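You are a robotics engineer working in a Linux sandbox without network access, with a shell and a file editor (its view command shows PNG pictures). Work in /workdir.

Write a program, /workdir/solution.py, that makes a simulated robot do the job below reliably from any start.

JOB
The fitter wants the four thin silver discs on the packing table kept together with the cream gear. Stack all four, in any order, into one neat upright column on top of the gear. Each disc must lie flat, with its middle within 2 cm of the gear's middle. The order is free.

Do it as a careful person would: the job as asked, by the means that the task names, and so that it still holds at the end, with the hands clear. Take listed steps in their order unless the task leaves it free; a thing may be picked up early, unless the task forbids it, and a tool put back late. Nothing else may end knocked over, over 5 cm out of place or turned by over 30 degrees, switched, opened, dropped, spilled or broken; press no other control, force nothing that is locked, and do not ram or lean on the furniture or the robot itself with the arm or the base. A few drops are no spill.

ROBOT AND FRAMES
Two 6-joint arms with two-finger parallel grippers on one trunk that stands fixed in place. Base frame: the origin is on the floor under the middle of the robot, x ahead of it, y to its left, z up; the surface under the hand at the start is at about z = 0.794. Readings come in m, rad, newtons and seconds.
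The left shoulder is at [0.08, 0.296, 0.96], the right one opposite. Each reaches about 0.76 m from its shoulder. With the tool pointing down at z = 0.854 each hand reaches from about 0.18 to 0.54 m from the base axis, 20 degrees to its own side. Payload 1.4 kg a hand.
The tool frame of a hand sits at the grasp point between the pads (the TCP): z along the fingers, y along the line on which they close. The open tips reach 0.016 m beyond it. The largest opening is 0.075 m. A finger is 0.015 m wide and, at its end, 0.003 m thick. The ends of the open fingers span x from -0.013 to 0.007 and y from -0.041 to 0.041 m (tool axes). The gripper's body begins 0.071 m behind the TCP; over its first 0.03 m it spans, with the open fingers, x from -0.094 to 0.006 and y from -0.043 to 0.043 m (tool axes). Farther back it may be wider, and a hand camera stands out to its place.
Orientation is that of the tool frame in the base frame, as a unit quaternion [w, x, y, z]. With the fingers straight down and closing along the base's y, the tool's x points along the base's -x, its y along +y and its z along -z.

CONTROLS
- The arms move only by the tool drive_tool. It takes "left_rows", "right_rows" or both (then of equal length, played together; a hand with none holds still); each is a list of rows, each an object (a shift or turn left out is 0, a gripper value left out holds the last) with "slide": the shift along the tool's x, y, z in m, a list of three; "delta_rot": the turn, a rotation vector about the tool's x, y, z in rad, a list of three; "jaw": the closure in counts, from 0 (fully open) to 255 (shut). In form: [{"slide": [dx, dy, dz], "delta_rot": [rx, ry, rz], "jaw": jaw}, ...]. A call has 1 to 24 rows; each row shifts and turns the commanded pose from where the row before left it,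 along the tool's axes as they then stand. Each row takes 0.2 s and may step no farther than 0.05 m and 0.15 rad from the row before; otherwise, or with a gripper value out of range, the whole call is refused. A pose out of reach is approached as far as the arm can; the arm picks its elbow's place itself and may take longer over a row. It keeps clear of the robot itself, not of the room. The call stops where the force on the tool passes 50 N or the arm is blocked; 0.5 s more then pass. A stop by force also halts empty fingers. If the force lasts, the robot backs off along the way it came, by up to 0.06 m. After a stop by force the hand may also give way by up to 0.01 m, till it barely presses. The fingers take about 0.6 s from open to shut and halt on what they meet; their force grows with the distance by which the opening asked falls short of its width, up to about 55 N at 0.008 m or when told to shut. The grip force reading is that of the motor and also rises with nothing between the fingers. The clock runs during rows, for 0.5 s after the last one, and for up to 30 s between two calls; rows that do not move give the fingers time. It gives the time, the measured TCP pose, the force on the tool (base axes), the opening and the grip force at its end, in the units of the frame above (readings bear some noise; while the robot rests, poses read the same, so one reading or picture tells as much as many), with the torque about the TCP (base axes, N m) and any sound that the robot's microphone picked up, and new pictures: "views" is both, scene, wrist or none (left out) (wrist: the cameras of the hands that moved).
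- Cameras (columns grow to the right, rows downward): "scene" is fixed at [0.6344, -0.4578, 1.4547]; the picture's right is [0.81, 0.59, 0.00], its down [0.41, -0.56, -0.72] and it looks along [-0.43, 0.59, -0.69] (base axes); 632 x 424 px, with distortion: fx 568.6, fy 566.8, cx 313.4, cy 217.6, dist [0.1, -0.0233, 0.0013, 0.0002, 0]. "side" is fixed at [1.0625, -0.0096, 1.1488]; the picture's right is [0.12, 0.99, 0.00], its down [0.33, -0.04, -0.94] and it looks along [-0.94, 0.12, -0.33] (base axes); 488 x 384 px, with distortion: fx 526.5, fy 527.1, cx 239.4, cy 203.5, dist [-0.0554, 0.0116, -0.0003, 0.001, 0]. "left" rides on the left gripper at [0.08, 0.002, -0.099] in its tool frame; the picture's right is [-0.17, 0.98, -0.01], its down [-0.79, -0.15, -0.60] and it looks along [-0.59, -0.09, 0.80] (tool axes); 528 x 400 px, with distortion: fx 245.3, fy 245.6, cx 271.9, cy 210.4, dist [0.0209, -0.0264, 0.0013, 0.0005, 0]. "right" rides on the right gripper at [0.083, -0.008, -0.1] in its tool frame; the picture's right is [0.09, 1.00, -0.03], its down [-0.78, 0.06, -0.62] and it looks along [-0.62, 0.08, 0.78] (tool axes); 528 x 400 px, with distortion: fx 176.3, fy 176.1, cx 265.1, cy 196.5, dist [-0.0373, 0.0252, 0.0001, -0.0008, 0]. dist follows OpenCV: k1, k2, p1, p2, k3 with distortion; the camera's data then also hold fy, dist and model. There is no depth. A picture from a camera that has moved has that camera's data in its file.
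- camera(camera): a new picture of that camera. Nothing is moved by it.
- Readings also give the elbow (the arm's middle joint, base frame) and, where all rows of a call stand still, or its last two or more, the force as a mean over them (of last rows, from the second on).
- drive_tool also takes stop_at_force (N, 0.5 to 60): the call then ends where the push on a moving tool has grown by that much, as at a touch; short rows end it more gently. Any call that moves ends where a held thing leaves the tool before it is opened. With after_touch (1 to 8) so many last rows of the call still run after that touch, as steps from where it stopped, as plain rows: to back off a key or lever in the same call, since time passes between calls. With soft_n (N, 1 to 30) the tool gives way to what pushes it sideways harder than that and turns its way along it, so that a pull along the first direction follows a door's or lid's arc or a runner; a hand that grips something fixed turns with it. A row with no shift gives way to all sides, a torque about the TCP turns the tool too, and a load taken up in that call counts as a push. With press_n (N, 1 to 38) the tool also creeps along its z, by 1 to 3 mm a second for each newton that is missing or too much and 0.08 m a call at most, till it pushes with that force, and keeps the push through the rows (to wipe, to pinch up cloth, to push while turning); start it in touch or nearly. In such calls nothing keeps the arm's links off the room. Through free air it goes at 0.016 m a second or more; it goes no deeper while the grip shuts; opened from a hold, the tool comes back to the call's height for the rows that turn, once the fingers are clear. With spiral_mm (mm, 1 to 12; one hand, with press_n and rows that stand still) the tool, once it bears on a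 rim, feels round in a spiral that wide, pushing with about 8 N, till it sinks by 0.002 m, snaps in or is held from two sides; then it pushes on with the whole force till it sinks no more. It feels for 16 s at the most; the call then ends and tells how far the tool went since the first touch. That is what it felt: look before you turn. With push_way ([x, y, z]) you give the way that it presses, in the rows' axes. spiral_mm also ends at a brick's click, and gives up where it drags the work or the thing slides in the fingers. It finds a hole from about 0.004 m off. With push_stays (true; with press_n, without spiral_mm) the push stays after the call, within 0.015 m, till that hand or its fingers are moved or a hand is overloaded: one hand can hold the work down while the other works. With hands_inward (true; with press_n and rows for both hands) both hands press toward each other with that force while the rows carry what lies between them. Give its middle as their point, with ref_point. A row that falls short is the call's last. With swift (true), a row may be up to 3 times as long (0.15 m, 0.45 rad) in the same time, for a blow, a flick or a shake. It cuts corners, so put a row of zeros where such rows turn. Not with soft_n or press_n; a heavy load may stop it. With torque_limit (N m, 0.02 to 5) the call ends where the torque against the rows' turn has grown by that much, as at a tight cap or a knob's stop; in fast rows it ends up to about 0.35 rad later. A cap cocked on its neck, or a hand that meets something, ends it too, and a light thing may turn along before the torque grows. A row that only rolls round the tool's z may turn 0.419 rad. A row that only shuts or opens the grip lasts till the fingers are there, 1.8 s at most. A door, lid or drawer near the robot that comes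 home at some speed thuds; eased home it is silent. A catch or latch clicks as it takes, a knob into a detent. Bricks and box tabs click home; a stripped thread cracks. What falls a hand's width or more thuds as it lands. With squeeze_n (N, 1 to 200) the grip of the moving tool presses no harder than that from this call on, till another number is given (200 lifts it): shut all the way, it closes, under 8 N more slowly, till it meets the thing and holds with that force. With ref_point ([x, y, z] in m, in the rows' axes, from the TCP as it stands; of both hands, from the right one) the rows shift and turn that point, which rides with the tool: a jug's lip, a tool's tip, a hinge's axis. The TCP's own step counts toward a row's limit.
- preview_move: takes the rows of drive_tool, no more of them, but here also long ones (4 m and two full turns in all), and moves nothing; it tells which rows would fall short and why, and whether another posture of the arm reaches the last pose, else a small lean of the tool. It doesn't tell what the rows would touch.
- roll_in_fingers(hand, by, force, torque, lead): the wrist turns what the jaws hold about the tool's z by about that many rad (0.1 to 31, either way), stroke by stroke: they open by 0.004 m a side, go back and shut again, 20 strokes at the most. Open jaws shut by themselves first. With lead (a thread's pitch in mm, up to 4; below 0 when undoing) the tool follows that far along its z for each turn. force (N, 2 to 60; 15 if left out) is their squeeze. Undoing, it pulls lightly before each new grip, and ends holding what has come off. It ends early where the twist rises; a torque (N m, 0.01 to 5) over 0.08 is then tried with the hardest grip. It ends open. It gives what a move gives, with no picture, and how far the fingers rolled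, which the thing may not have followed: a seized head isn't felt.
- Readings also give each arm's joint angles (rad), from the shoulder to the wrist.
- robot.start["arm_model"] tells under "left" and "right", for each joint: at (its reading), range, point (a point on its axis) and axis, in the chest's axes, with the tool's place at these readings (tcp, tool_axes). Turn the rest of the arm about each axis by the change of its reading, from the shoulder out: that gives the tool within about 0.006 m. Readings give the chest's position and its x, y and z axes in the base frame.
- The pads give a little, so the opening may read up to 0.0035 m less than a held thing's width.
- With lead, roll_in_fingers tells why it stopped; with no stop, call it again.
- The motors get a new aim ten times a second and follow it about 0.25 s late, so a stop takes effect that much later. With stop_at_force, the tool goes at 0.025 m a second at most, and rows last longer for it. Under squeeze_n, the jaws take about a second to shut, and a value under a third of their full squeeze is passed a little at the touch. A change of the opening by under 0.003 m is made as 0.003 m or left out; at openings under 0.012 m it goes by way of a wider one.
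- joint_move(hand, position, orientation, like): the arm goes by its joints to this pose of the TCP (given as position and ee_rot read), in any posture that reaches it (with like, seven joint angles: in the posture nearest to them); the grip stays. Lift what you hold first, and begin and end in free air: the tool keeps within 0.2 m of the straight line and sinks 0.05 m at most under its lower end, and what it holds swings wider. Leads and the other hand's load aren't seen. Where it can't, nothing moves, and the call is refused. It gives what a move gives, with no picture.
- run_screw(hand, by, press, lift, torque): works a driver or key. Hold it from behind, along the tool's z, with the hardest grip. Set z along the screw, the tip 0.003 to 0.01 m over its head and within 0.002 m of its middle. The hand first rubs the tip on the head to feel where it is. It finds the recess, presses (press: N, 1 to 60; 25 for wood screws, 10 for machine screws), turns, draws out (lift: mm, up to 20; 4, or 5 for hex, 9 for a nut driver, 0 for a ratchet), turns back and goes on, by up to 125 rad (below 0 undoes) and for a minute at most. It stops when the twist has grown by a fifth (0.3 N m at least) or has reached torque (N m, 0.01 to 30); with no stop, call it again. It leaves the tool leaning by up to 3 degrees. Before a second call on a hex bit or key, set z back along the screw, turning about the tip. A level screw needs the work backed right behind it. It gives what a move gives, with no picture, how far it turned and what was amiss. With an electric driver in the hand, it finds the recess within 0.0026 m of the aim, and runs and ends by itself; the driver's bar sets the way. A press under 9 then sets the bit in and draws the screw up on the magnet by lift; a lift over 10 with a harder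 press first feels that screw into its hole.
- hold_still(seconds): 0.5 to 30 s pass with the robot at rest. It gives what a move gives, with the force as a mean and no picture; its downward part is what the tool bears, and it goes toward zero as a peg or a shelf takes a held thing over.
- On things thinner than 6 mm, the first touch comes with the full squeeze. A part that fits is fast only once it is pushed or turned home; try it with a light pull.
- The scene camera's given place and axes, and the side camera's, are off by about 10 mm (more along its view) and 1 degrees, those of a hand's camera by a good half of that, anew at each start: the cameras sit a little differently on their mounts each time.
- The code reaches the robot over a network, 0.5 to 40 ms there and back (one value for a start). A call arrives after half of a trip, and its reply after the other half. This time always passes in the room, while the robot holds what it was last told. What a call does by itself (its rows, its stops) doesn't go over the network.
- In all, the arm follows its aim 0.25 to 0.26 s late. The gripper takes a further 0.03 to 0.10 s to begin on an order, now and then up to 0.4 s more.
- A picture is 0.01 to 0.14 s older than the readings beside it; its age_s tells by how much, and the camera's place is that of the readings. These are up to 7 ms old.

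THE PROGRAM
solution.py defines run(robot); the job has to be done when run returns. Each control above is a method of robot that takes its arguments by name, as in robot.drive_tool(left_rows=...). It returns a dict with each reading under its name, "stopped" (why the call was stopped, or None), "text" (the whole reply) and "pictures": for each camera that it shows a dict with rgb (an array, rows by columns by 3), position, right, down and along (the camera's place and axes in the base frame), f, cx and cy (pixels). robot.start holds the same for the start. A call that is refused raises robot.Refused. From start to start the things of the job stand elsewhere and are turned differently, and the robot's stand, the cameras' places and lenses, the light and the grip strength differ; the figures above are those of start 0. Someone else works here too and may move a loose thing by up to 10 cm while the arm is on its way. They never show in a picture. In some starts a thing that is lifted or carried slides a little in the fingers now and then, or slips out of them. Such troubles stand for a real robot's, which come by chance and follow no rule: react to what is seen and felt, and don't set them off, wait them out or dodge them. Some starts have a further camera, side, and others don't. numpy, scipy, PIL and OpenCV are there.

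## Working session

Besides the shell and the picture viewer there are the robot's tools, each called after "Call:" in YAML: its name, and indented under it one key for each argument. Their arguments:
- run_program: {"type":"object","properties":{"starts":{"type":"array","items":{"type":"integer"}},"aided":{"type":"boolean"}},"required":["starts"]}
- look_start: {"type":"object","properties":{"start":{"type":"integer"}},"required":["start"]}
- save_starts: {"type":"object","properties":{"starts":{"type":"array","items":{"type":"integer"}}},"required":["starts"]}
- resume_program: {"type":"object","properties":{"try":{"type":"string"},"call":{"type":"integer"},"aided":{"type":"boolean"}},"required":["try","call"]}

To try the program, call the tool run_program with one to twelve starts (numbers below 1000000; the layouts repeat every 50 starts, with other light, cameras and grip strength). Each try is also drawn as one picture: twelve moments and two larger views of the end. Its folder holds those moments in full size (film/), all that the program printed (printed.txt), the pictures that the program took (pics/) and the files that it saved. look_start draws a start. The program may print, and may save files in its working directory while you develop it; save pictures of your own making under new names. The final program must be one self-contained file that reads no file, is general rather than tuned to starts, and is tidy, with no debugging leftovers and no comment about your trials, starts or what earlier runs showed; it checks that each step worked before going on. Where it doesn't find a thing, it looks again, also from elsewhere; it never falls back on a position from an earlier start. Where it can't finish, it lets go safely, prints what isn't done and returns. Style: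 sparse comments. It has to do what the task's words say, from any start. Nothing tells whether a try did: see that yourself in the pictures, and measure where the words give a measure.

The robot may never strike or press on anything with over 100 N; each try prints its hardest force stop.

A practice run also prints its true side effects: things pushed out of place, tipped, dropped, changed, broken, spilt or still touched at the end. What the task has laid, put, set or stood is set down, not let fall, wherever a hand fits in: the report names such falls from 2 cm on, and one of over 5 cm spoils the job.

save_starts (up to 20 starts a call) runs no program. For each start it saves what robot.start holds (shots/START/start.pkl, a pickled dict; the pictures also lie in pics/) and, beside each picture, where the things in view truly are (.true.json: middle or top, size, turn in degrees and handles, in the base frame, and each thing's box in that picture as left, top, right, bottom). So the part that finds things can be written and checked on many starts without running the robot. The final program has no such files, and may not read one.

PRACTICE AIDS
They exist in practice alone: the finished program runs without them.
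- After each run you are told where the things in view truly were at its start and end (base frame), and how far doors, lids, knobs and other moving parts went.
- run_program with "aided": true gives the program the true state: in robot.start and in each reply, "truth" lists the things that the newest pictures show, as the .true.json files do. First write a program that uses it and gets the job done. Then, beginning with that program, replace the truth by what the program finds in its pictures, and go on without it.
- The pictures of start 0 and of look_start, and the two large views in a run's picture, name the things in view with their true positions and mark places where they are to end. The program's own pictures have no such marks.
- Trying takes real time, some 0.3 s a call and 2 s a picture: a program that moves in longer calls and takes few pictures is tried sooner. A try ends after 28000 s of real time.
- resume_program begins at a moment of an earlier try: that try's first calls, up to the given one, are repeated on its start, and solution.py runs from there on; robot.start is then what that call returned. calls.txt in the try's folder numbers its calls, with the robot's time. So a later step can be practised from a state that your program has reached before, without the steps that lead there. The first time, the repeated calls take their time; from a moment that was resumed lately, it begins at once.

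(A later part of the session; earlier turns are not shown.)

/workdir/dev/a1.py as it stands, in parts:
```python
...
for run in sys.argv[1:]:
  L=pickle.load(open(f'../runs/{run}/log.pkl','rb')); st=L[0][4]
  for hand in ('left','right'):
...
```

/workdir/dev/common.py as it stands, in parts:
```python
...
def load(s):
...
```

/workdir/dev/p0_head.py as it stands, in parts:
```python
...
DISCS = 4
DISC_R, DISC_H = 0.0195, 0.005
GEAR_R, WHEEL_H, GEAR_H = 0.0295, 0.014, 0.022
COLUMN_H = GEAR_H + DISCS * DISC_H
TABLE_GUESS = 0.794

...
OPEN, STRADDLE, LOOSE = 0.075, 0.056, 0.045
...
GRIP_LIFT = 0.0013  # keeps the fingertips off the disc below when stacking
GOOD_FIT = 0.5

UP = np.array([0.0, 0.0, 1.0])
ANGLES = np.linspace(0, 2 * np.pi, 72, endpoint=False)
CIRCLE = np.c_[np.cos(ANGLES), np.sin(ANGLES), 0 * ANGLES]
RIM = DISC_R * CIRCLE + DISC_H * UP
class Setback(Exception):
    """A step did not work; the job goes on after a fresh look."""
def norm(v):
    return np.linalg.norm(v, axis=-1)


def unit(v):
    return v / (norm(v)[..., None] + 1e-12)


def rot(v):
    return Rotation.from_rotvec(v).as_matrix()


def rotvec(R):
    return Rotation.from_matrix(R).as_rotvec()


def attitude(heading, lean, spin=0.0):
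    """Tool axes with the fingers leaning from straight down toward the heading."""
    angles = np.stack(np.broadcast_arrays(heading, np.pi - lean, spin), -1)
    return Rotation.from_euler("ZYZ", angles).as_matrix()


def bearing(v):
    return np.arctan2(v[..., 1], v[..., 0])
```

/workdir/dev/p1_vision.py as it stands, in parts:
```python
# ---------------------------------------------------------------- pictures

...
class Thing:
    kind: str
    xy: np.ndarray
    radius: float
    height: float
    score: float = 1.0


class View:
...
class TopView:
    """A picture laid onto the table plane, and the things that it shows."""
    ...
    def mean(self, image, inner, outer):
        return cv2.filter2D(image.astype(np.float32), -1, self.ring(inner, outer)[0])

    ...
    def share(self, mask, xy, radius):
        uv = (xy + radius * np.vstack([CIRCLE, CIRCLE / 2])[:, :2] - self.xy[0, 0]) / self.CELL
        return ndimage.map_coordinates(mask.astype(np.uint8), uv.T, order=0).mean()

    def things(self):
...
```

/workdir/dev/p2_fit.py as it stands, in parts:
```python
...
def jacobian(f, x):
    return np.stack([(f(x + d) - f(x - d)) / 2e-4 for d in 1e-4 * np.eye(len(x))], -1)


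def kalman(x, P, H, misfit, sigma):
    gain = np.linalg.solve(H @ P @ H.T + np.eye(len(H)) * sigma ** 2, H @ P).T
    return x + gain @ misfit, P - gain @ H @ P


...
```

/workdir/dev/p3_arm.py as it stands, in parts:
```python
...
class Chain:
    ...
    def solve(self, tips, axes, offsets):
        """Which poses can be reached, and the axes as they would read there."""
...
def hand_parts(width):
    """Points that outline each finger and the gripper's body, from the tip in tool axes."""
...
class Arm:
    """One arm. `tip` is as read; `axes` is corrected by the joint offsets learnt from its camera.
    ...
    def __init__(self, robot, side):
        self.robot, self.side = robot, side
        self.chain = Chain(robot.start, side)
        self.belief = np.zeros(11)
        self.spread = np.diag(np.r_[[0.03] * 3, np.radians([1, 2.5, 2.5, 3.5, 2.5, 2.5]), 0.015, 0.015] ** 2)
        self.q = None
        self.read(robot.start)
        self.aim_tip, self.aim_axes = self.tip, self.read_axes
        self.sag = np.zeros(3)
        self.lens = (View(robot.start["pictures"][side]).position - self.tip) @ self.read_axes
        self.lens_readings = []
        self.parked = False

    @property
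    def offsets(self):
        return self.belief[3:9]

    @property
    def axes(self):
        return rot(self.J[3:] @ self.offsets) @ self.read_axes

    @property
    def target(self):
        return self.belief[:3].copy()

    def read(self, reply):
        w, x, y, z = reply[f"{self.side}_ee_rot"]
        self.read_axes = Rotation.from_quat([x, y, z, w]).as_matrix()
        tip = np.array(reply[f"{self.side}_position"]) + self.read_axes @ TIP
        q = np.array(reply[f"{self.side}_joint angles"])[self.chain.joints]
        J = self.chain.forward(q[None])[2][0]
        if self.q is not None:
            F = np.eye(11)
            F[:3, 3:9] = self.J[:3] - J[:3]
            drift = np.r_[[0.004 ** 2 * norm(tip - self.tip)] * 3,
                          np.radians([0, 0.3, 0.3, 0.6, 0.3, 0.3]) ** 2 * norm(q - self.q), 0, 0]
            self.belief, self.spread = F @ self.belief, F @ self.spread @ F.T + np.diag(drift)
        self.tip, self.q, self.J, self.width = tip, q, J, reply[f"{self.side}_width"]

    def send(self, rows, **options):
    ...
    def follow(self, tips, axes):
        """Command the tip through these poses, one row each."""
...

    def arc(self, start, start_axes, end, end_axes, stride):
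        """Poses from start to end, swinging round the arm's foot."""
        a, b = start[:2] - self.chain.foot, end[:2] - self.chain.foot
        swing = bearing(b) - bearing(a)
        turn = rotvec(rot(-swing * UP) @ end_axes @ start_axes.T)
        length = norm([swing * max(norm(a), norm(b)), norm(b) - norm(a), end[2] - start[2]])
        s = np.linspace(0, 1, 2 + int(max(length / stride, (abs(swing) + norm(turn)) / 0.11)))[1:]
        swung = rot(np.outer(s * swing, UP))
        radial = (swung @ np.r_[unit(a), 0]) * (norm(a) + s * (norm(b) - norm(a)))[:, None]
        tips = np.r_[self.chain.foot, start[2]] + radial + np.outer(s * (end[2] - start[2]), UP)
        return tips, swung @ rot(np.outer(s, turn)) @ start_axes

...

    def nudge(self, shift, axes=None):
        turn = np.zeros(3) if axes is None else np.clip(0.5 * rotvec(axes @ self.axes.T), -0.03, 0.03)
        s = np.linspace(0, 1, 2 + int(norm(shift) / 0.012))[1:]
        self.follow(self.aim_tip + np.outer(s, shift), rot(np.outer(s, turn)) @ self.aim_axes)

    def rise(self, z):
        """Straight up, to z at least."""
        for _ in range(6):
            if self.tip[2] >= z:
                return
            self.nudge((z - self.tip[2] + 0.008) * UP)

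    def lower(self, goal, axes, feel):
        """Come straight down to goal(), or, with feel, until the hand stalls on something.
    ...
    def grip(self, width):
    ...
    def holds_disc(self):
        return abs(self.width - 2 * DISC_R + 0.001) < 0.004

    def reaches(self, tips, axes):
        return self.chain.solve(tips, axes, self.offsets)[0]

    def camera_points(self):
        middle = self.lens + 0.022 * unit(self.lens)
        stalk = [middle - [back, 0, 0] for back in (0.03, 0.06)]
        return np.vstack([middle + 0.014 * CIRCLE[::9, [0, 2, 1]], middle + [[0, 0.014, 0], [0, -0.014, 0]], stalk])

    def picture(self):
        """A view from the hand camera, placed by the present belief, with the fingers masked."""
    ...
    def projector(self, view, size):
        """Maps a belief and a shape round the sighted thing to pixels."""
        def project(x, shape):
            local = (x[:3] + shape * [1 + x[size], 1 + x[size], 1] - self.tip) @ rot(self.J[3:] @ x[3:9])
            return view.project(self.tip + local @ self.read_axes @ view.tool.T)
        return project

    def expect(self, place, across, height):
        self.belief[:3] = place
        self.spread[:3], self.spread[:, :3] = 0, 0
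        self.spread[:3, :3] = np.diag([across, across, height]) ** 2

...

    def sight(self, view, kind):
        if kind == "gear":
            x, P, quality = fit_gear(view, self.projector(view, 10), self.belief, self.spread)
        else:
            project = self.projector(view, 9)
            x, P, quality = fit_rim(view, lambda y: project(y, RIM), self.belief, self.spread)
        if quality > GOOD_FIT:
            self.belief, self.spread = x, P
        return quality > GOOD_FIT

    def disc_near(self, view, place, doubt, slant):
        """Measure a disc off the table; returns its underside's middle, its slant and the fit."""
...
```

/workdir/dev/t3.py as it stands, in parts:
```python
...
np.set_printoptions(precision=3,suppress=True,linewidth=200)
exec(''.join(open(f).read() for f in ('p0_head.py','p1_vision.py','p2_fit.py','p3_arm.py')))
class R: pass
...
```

```bash
cd /workdir/dev && python - <<'EOF'
import re
s=open('p3_arm.py').read()
a=s.index('    def arc(self'); b=s.index('    def nudge(')
s=s[:a]+'''    def path(self, end, end_axes, stride):
        """Poses on a straight line to the end, bent outward where it would pass close to the foot."""
        s = np.linspace(0, 1, 400)
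        tips = self.aim_tip + np.outer(s, end - self.aim_tip)
        away = tips[:, :2] - self.chain.foot
        reach = np.maximum(norm(away), min(0.35, *norm(away[[0, -1]])))
        tips[:, :2] = self.chain.foot + unit(away) * reach[:, None]
        swung = rot(np.outer(bearing(away) - bearing(away[0]), UP))
        axes = swung @ rot(np.outer(s, rotvec(swung[-1].T @ end_axes @ self.aim_axes.T))) @ self.aim_axes
        turns = norm(rotvec(axes[1:] @ axes[:-1].transpose(0, 2, 1)))
        rows = np.cumsum(np.maximum(norm(np.diff(tips, axis=0)) / stride, turns / 0.11))
        picks = 1 + np.searchsorted(rows, np.linspace(0, rows[-1], 2 + int(rows[-1]))[1:])
        return tips[[*picks, -1]], axes[[*picks, -1]]

    def move(self, tip, axes, stride=0.03, within=0.01):
        read = self.chain.solve(tip, axes, self.offsets)[1][0]
        for _ in range(3):
            self.follow(*self.path(tip + self.sag, read, stride))
            self.sag = self.sag + 0.6 * (tip - self.tip)
            if norm(tip - self.tip) < within:
                return
        if norm(tip - self.tip) > 0.02:
            self.sag = np.zeros(3)
            raise Setback("the hand did not get where it was sent")

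'''+s[b:]
a=s.index('    def expect(self'); b=s.index('    def sight(')
s=s[:a]+'''    def expect(self, xy, doubt):
        self.belief[:2] = xy
        self.spread[:2], self.spread[:, :2] = 0, 0
        self.spread[:2, :2] = np.eye(2) * doubt ** 2

    def observe(self, H, misfit, sigma):
        self.belief, self.spread = kalman(self.belief, self.spread, H, np.atleast_1d(misfit), sigma)

    def acquire(self, view, xy):
        """Start to follow a thing that this view shows at that place."""
        self.expect(xy, 0.05)
        H = jacobian(lambda x: self.projector(view, 9)(x, np.zeros(3)), self.belief)
        self.observe(H, np.zeros(2), 0.004 * view.focal[0] / norm(self.target - view.position))

'''+s[b:]
s=s.replace("self.belief = np.zeros(11)","self.belief = np.r_[0, 0, TABLE_GUESS, np.zeros(8)]")
s=s.replace("[[0.03] * 3, np.radians","[[0.02] * 3, np.radians")
s=s.replace('''    def read(self, reply):''','''    @property
    def table(self):
        return self.belief[2]

    def read(self, reply):''')
s=s.replace('''        """Straight up, to z at least."""
        for _ in range(6):
            if self.tip[2] >= z:
                return
            self.nudge((z - self.tip[2] + 0.008) * UP)
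''','''        """Up to that height over the table: straight at first, then back along the fingers."""
        for level, way in ((min(height, CARRY_H), UP), (height, self.axes[:, 2] / self.axes[2, 2])):
            for _ in range(6):
                gap = self.table + level - self.tip[2]
                if gap < 0.004:
                    break
                self.nudge((gap + 0.006) * way)
''').replace("def rise(self, z)","def rise(self, height)")
open('p3_arm.py','w').write(s)
s=open('p0_head.py').read()
s=s.replace("GOOD_FIT = 0.5\n","""GOOD_FIT = 0.5
CARRY_H, LOOK_H = 0.07, 0.14
LEANS = np.radians(np.arange(12, 45, 4))
VEERS = np.radians(np.arange(-80, 81, 10))
""")
open('p0_head.py','w').write(s)
s=open('p1_vision.py').read()
s=s.replace("    score: float = 1.0\n","    score: float = 1.0\n    doubt: float = 0.0\n")
open('p1_vision.py','w').write(s)
EOF
cat > p4_job.py <<'EOF'
# ---------------------------------------------------------------- the job

def heading_of(axes):
    return unit(axes[:, 2] * [1, 1, 0])


class Job:
    def __init__(self, robot):
        self.robot = robot
        self.arms = [Arm(robot, side) for side in ("left", "right")]
        self.things = []
        self.stacked = 0
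        self.carrier = self.lean = self.held = None

    def all(self, kind):
        return [t for t in self.things if t.kind == kind]

    @property
    def gear(self):
        return max(self.all("gear"), key=lambda t: t.score, default=None)

    # -------- looking

    def note(self, top, doubt):
        """Bring the map up to date with a picture; returns what the picture shows."""
        found = top.things()
        self.things = [t for t in self.things
                       if t.doubt < doubt / 2 or top.share(top.seen, t.xy, t.radius + 0.01) < 0.95]
        known = list(self.things)
        for thing in found:
            thing.doubt = doubt
            same = [t for t in known if t.kind == thing.kind and norm(t.xy - thing.xy) < max(t.doubt, doubt)]
            if all(t.doubt >= doubt for t in same):
                self.things = [t for t in self.things if t not in same] + [thing]
        return found

    def overview(self, picture):
        self.note(TopView(View(picture), (0.38, 0), (0.56, 1.12), TABLE_GUESS), 0.06)

    def survey(self):
        for arm in self.arms:
            self.park(arm)
        self.overview(self.robot.camera(camera="scene")["pictures"]["scene"])

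    def park(self, arm):
        if not arm.parked:
            arm.rise(LOOK_H)
            arm.move(np.r_[0.28, 1.15 * arm.chain.foot[1], arm.table + 0.2], attitude(0, 0.2), within=0.04)
            arm.parked = True

    def look_at(self, arm, xy, height=LOOK_H):
        """Take the hand camera to where it has this place in view."""
        for other in self.arms:
            if other is not arm:
                self.park(other)
        axes = attitude(bearing(xy - arm.chain.foot), np.radians(np.arange(6, 50, 2)))
        tips = np.r_[xy, arm.table] + height * axes[:, :, 2] / axes[:, 2:, 2]
        fits = np.flatnonzero(arm.reaches(tips, axes))
        if not len(fits):
            raise Setback("a place is too far off to look at")
        arm.rise(min(height, LOOK_H))
        arm.move(tips[fits[0]], axes[fits[0]], within=0.025)
        return arm.picture()

    def find(self, arm, thing):
        """Measure a thing of the map with the hand camera; returns it as it now lies."""
        view = self.look_at(arm, thing.xy)
        self.things = [t for t in self.things if t is not thing]
        found = self.note(TopView(view, thing.xy, (0.25, 0.25), arm.table), 0.03)
        for seen in sorted(found, key=lambda t: norm(t.xy - thing.xy)):
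            if seen.kind == thing.kind and norm(seen.xy - thing.xy) < 0.15:
                arm.acquire(view, seen.xy)
                self.things = [t for t in self.things if t.kind != seen.kind or norm(t.xy - seen.xy) > 0.03]
                if arm.sight(view, seen.kind):
                    for t in found:
                        t.xy = t.xy + (t is not seen) * (arm.target[:2] - seen.xy)
                    seen.xy, seen.doubt = arm.target[:2], 0.02
                    self.things.append(seen)
                    return seen
        raise Setback(f"the {thing.kind} is not where it was seen")

    # -------- planning

    def nearest_arm(self, xy):
        return min(self.arms, key=lambda arm: norm(xy - arm.chain.foot))

    def clearance(self, arm, points, thing):
        height = points[..., 2] - arm.table
        gaps = [np.maximum(norm(points[..., :2] - t.xy) - t.radius, height - t.height)
                for t in self.things if t is not thing]
        gaps.append((np.stack([points[..., 0], np.abs(points[..., 1]), points[..., 2]], -1) - BEAM).max(-1))
        return np.min(gaps, axis=(0, 2))

    def stances(self, arm, thing):
        """For each lean, the cost and the heading of the best stance over a thing."""
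        headings = bearing(thing.xy - arm.chain.foot) + VEERS
        axes = attitude(*(grid.ravel() for grid in np.meshgrid(headings, LEANS)))
        tip = np.r_[thing.xy, arm.table + GEAR_H * (thing.kind == "gear")]
        fits = arm.reaches(tip, axes) & arm.reaches(tip + 0.03 * UP, axes)
        hand = np.vstack([*hand_parts(STRADDLE), arm.camera_points()])
        gap = self.clearance(arm, tip + hand @ axes.transpose(0, 2, 1), thing)
        cost = np.where(fits, (np.maximum(0.018 - gap, 0) / 0.006) ** 2, np.inf)
        cost = cost.reshape(len(LEANS), -1) + VEERS ** 2 + 2 * LEANS[:, None] ** 2
        return cost.min(1), headings[cost.argmin(1)]

    def route(self, disc, goal):
        """The cheapest way to carry a disc to the goal in one go: cost, arm and index of the lean."""
        costs = np.array([self.stances(arm, disc)[0] + self.stances(arm, goal)[0] for arm in self.arms])
        arm, lean = np.unravel_index(costs.argmin(), costs.shape)
        return costs.min(), self.arms[arm], lean

    # -------- handling

    def pick(self, arm, disc, lean):
        axes = attitude(self.stances(arm, disc)[1][lean], LEANS[lean])
        ahead = heading_of(axes)
        arm.move(arm.target + 0.09 * UP - 0.03 * np.tan(LEANS[lean]) * ahead, axes)
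        for height in (0.055, 0.035, 0.025):
            if not arm.sight(arm.picture(), "disc"):
                raise Setback("the disc is no longer where it was")
            arm.nudge(arm.target + height * UP - arm.tip, axes)
        arm.grip(STRADDLE)
        short = ahead * np.interp(LEANS[lean], np.radians([12, 45]), [0.005, 0])
        touch = arm.lower(lambda: arm.target - short, axes, feel=True)
        arm.rise(touch - arm.table + 0.008)
        arm.lower(lambda: np.r_[(arm.target - short)[:2], touch + GRIP_LIFT], axes, feel=False)
        self.held = (np.r_[arm.target[:2], touch] - arm.tip) @ arm.axes * [1, 0, 1]
        arm.grip(0)
        if not arm.holds_disc():
            raise Setback("the fingers missed the disc")
        arm.observe(np.eye(11)[2:3], touch - arm.table, 0.001)
        self.things.remove(disc)
        self.carrier, self.lean = arm, lean
        arm.rise(CARRY_H)

    def check_hold(self, arm, view):
        if not arm.holds_disc():
            raise Setback("the disc slipped out")
        place, slant, quality = arm.disc_near(view, arm.tip + arm.axes @ self.held, [0.003, 0.003, 0.001], 0.05)
        if quality > GOOD_FIT:
            self.held = (place - arm.tip) @ arm.axes * [1, 0, 1]

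    def stack(self, arm):
        gear = self.gear
        axes = attitude(self.stances(arm, gear)[1][self.lean], LEANS[self.lean])
        arm.move(np.r_[gear.xy, arm.table + CARRY_H], axes)
        view = arm.picture()
        self.check_hold(arm, view)
        arm.expect(gear.xy, 0.015)
        if not arm.sight(view, "gear"):
            self.find(arm, gear)
            return
        arm.nudge(arm.target + CARRY_H * UP - arm.tip, axes)
        view = arm.picture()
        self.check_hold(arm, view)
        if not arm.sight(view, "gear"):
            raise Setback("the gear is no longer where it was")
        top = GEAR_H + self.stacked * DISC_H
        arm.lower(lambda: arm.target + top * UP - arm.axes @ self.held, axes, feel=True)
        gear.xy = arm.target[:2]
        self.release(arm)
        self.stacked += 1
        self.inspect(arm)

    def release(self, arm):
        self.carrier = None
        arm.grip(LOOSE)
        arm.rise(CARRY_H)
        arm.grip(OPEN)

    def inspect(self, arm):
        view = arm.picture()
        arm.sight(view, "gear")
        top = GEAR_H + (self.stacked - 1) * DISC_H
        arm.disc_near(view, arm.target + top * UP, [0.005, 0.005, 0.004], 0.03)

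    def step(self):
        if self.gear is None:
            return self.survey()
        if self.carrier:
            return self.stack(self.carrier)
        if self.gear.doubt > 0.02:
            return self.find(self.nearest_arm(self.gear.xy), self.gear)
        discs = [t for t in self.all("disc") if norm(t.xy - self.gear.xy) < 0.5]
        if not discs:
            return self.survey()
        disc = min(discs, key=lambda t: self.route(t, self.gear)[0] - 10 * t.score)
        cost, arm, lean = self.route(disc, self.gear)
        if cost > 100:
            raise StopIteration
        disc = self.find(arm, disc)
        costs = self.stances(arm, disc)[0] + self.stances(arm, self.gear)[0]
        if costs.min() < 100:
            self.pick(arm, disc, costs.argmin())

    def recover(self):
        for arm in self.arms:
            if not arm.parked:
                arm.send([{}])
                if arm is self.carrier and arm.holds_disc():
                    arm.rise(CARRY_H)
                else:
                    self.release(arm)

    def work(self):
        self.overview(self.robot.start["pictures"]["scene"])
        for _ in range(24):
            if self.stacked == DISCS:
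                break
            try:
                self.step()
            except Setback as why:
                print(f"Trying again: {why}")
                self.recover()
            except StopIteration:
                break
        for arm in self.arms:
            self.park(arm)


def run(robot):
    Job(robot).work()
EOF
sed -i 's/^TABLE_GUESS = 0.794/TABLE_GUESS = 0.794\nBEAM = np.array([0.145, 0.44, 0.86])  # outer corner of the beam that carries the arms/' p0_head.py
cat > harness.py <<'EOF'


# ================= DEV HARNESS =================
import pickle as _pk, traceback as _tb, time as _time, copy as _copy
np.set_printoptions(precision=4, suppress=True, linewidth=220)
_S = dict(calls=[], truth=None, f=None, t=0, depth=0)
def _log(*a):
    print('[%3d %6.1f]' % (len(_S['calls']), _S['t']), '  ' * _S['depth'], *a, file=_S['f'], flush=True)
class _Rob:
    def __init__(s, r):
        s.r = r; s.start = r.start; s.Refused = r.Refused; _S['truth'] = r.start.get('truth')
    def __getattr__(s, name):
        def call(**kw):
            try:
                rep = getattr(s.r, name)(**kw)
            except s.r.Refused as e:
                _S['calls'].append((name, kw, str(e))); _log('REFUSED', e); raise
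            _S['calls'].append((name, kw, rep)); _S['t'] = rep.get('t', _S['t'])
            if rep.get('pictures') and 'truth' in rep: _S['truth'] = rep['truth']
            odd = {k: v for k, v in rep.items() if not k.startswith(('left_', 'right_', 'chest')) and k not in ('t', 'text', 'pictures', 'truth', 'stopped', 'taken')}
            if rep.get('stopped') or odd: _log('NOTE', rep.get('stopped'), odd)
            return rep
        return call
def _mm(v): return np.round(np.asarray(v) * 1e3, 1)
def _near(name, p):
    c = [t for t in (_S['truth'] or []) if name in t['name']]
    return min(c, key=lambda t: norm(np.array(t['centre']) - p)) if c else None
def _fmt(a):
    if isinstance(a, Arm): return a.side
    if isinstance(a, Thing): return '%s(%.3f,%.3f s%.2f d%.2f)' % (a.kind, *a.xy, a.score, a.doubt)
    if isinstance(a, (list, tuple)): return '[' + ' '.join(_fmt(x) for x in a) + ']'
    if isinstance(a, (View, TopView, dict)) or callable(a): return ''
    if isinstance(a, np.ndarray) and a.shape == (3, 3): return 'head%.0f lean%.0f' % (np.degrees(bearing(a[:, 2])), np.degrees(np.arccos(-a[2, 2])))
    if isinstance(a, float): return '%.4f' % a
    return str(a)
def _wrap(cls, name, post=None, pre=True):
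    if not hasattr(cls, name): return
    f = getattr(cls, name)
    def g(self, *a, **k):
        if pre: _log(name, _fmt(self) if isinstance(self, Arm) else '', *map(_fmt, a), k or '')
        _S['depth'] += 1
        try: r = f(self, *a, **k)
        except Setback as e:
            if pre: _log('SETBACK', e)
            raise
        finally: _S['depth'] -= 1
        if post: post(self, r, *a, **k)
        return r
    setattr(cls, name, g)
def _wrapf(name):
    f = globals()[name]
    def g(*a):
        r = f(*a); _S['q'] = r[2]; _S['fit'] = (name, a, r)
        if 'onfit' in _S: _S['onfit'](name, a, r)
        return r
    globals()[name] = g
_wrapf('fit_rim'); _wrapf('fit_gear')
def _p_sight(a, r, view, kind):
    t = _near(kind, a.target)
    _log('sight', a.side, kind, r, 'q%.2f' % _S['q'], 'tgt', a.target, 'sd', _mm(np.sqrt(np.diag(a.spread)[:3])), 'h', _mm(a.tip[2] - a.table),
         'tgt-true', _mm(a.target - np.r_[t['centre'][:2], t['foot_top_z'][0]]) if t else '', 'rot', np.degrees(a.J[3:] @ a.offsets).round(1), 'sc', a.belief[9:].round(3), 'lens', len(a.lens_readings))
def _p_near(a, r, view, place, *rest):
    t = _near('disc', place + 0.01 * UP)
    _log('disc_near q%.2f' % r[2], 'shift', _mm(r[0] - place), 'slant', np.degrees(r[1]).round(1), 'true tilt', t and t['tilt'])
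def _p_state(j, r, *a, **k):
    g = _near('gear', np.zeros(3))
    if g: _log('COLUMN', [(_mm(np.array(t['centre']) - np.r_[g['centre'][:2], g['foot_top_z'][1]]).tolist(), t['tilt']) for t in sorted(_S['truth'], key=lambda t: t['centre'][2]) if 'disc' in t['name'] and norm(np.array(t['centre']) - g['centre']) < 0.06], 'gear', g['centre'], '->', _fmt(r))
_wrap(Arm, 'sight', _p_sight, False)
_wrap(Arm, 'disc_near', _p_near, False)
_wrap(Arm, 'lower', lambda a, r, goal, axes, **k: _log('lowered', k, 'level-goal', _mm(r - goal()[2]), 'tip-goal', _mm(a.tip - goal()), 'level-table', _mm(r - a.table), 'roterr', np.degrees(rotvec(a.axes @ axes.T)).round(1)), False)
_wrap(Arm, 'grip', lambda a, r, w, *x: _log('grip', w, '->', a.width, 'tip-tgt', _mm(a.tip - a.target)), False)
_wrap(Job, 'note', lambda j, r, *a, **k: _log('map', _fmt(j.things)), False)
_wrap(Job, 'inspect', _p_state)
for _n in ('survey', 'find', 'pick', 'stack', 'recover', 'drag', 'relay', 'put_aside', 'sweep', 'search', 'reseat', 'release'): _wrap(Job, _n)
_run = run
def run(robot):
    _S['f'] = open(_S.get('out', 'dev.txt'), 'w'); t0 = _time.process_time()
    try: _run(_Rob(robot))
    except Exception: _log(_tb.format_exc()); print(_tb.format_exc()[-600:])
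    _log('cpu', _time.process_time() - t0)
    if 'out' not in _S: _pk.dump((robot.start, _S['calls']), open('log.pkl', 'wb'))
EOF
cat > build.sh <<'EOF'
#!/bin/bash
cd /workdir/dev
cat p0_head.py p1_vision.py p2_fit.py p3_arm.py p4_job.py > final.py
if [ "$1" = final ]; then cp final.py ../solution.py; else cat final.py harness.py $1 > ../solution.py; fi
python -c "import ast;ast.parse(open('/workdir/solution.py').read())"; wc -l final.py
EOF
cat > replay.py <<'EOF'
# usage: replay.py RUN [cur]  -> replays logged replies through the run's (or current) solution, draws fits
import sys,pickle,os,numpy as np,cv2
run_dir='/workdir/runs/'+sys.argv[1]
src=open('/workdir/solution.py' if 'cur' in sys.argv else run_dir+'/solution.py').read()
import types
m=types.ModuleType('sol');sys.modules['sol']=m;G=m.__dict__;exec(src,G)
start,calls=pickle.load(open(run_dir+'/log.pkl','rb'))
class Fake:
    class Refused(Exception):pass
    def __init__(s): s.start=start;s.i=0
    def __getattr__(s,n):
        def call(**kw):
            name,k,rep=calls[s.i];s.i+=1
            if isinstance(rep,str): raise s.Refused(rep)
            return rep
        return call
tiles=[]
def onfit(name,a,r):
    view=a[0]
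    if name=='fit_rim': o0,o1=a[1](a[2]),a[1](r[0])
    else:
        w=np.vstack([G['GEAR_R']*G['CIRCLE'],G['GEAR_R']*G['CIRCLE']+G['WHEEL_H']*G['UP']]);o0,o1=a[1](a[2],w),a[1](r[0],w)
    c=o1.mean(0);h=max(np.ptp(o1,axis=0).max()*0.85,20);k=110/h
    M=np.array([[k,0,110-k*c[0]],[0,k,110-k*c[1]]])
    im=cv2.warpAffine(view.rgb*(0.6+0.4*view.free[...,None]),M,(220,220),flags=cv2.INTER_CUBIC).clip(0,255).astype(np.uint8)[...,::-1].copy()
    for o,col in((o0[::4],(255,0,0)),(o1[::2],(0,0,255))):
        for p in o: cv2.circle(im,tuple(np.round(M@np.r_[p,1]).astype(int).tolist()),1,col,-1)
    cv2.putText(im,'%d q%.2f'%(len(G['_S']['calls']),r[2]),(2,12),0,.45,(0,255,0),1);tiles.append(im)
G['_S']['out']='/workdir/dev/replay.txt';G['_S']['onfit']=onfit
G['run'](Fake())
while len(tiles)%8: tiles.append(np.zeros((220,220,3),np.uint8))
rows=[np.hstack(tiles[i:i+8]) for i in range(0,len(tiles),8)]
for i in range(0,len(rows),5): cv2.imwrite('/workdir/dev/fits%d.png'%(i//5),np.vstack(rows[i:i+5]))
print(len(tiles),'tiles')
EOF
chmod +x build.sh; ./build.sh; df -h /workdir | tail -1
```

```text
824 final.py
/dev/vda        252G  1.7G   80G   2% /
```

Call:
run_program:
  starts: [0]
  aided: true

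```text
start 0: the program ran to its end; ended at 316 s after 301 calls; force stops 0; side effects: none; picture: runs/006_start0/film.png
truly, at the start (base frame, m): tension disc middle [0.427, 0.218, 0.796], turned 77.0 degrees; nylon change gear middle [0.48, 0.103, 0.805], turned -51.0 degrees; tension disc middle [0.3, -0.115, 0.796], turned 18.0 degrees; tension disc middle [0.509, 0.218, 0.796], turned -17.0 degrees; tension disc middle [0.541, -0.002, 0.796], turned -106.0 degrees; wax ring middle [0.592, 0.118, 0.813], turned -92.0 degrees
truly, at the end (base frame, m): tension disc middle [0.476, 0.105, 0.823], turned 64.0 degrees; nylon change gear middle [0.48, 0.103, 0.805], turned -51.0 degrees; tension disc middle [0.479, 0.105, 0.833], turned 55.0 degrees; tension disc middle [0.478, 0.103, 0.818], turned -31.0 degrees; tension disc middle [0.478, 0.099, 0.828], turned -95.0 degrees; wax ring middle [0.592, 0.118, 0.813], turned -92.0 degrees
Trying again: the disc is no longer where it was
Trying again: left hand out of reach, approached as far as the arm can
```

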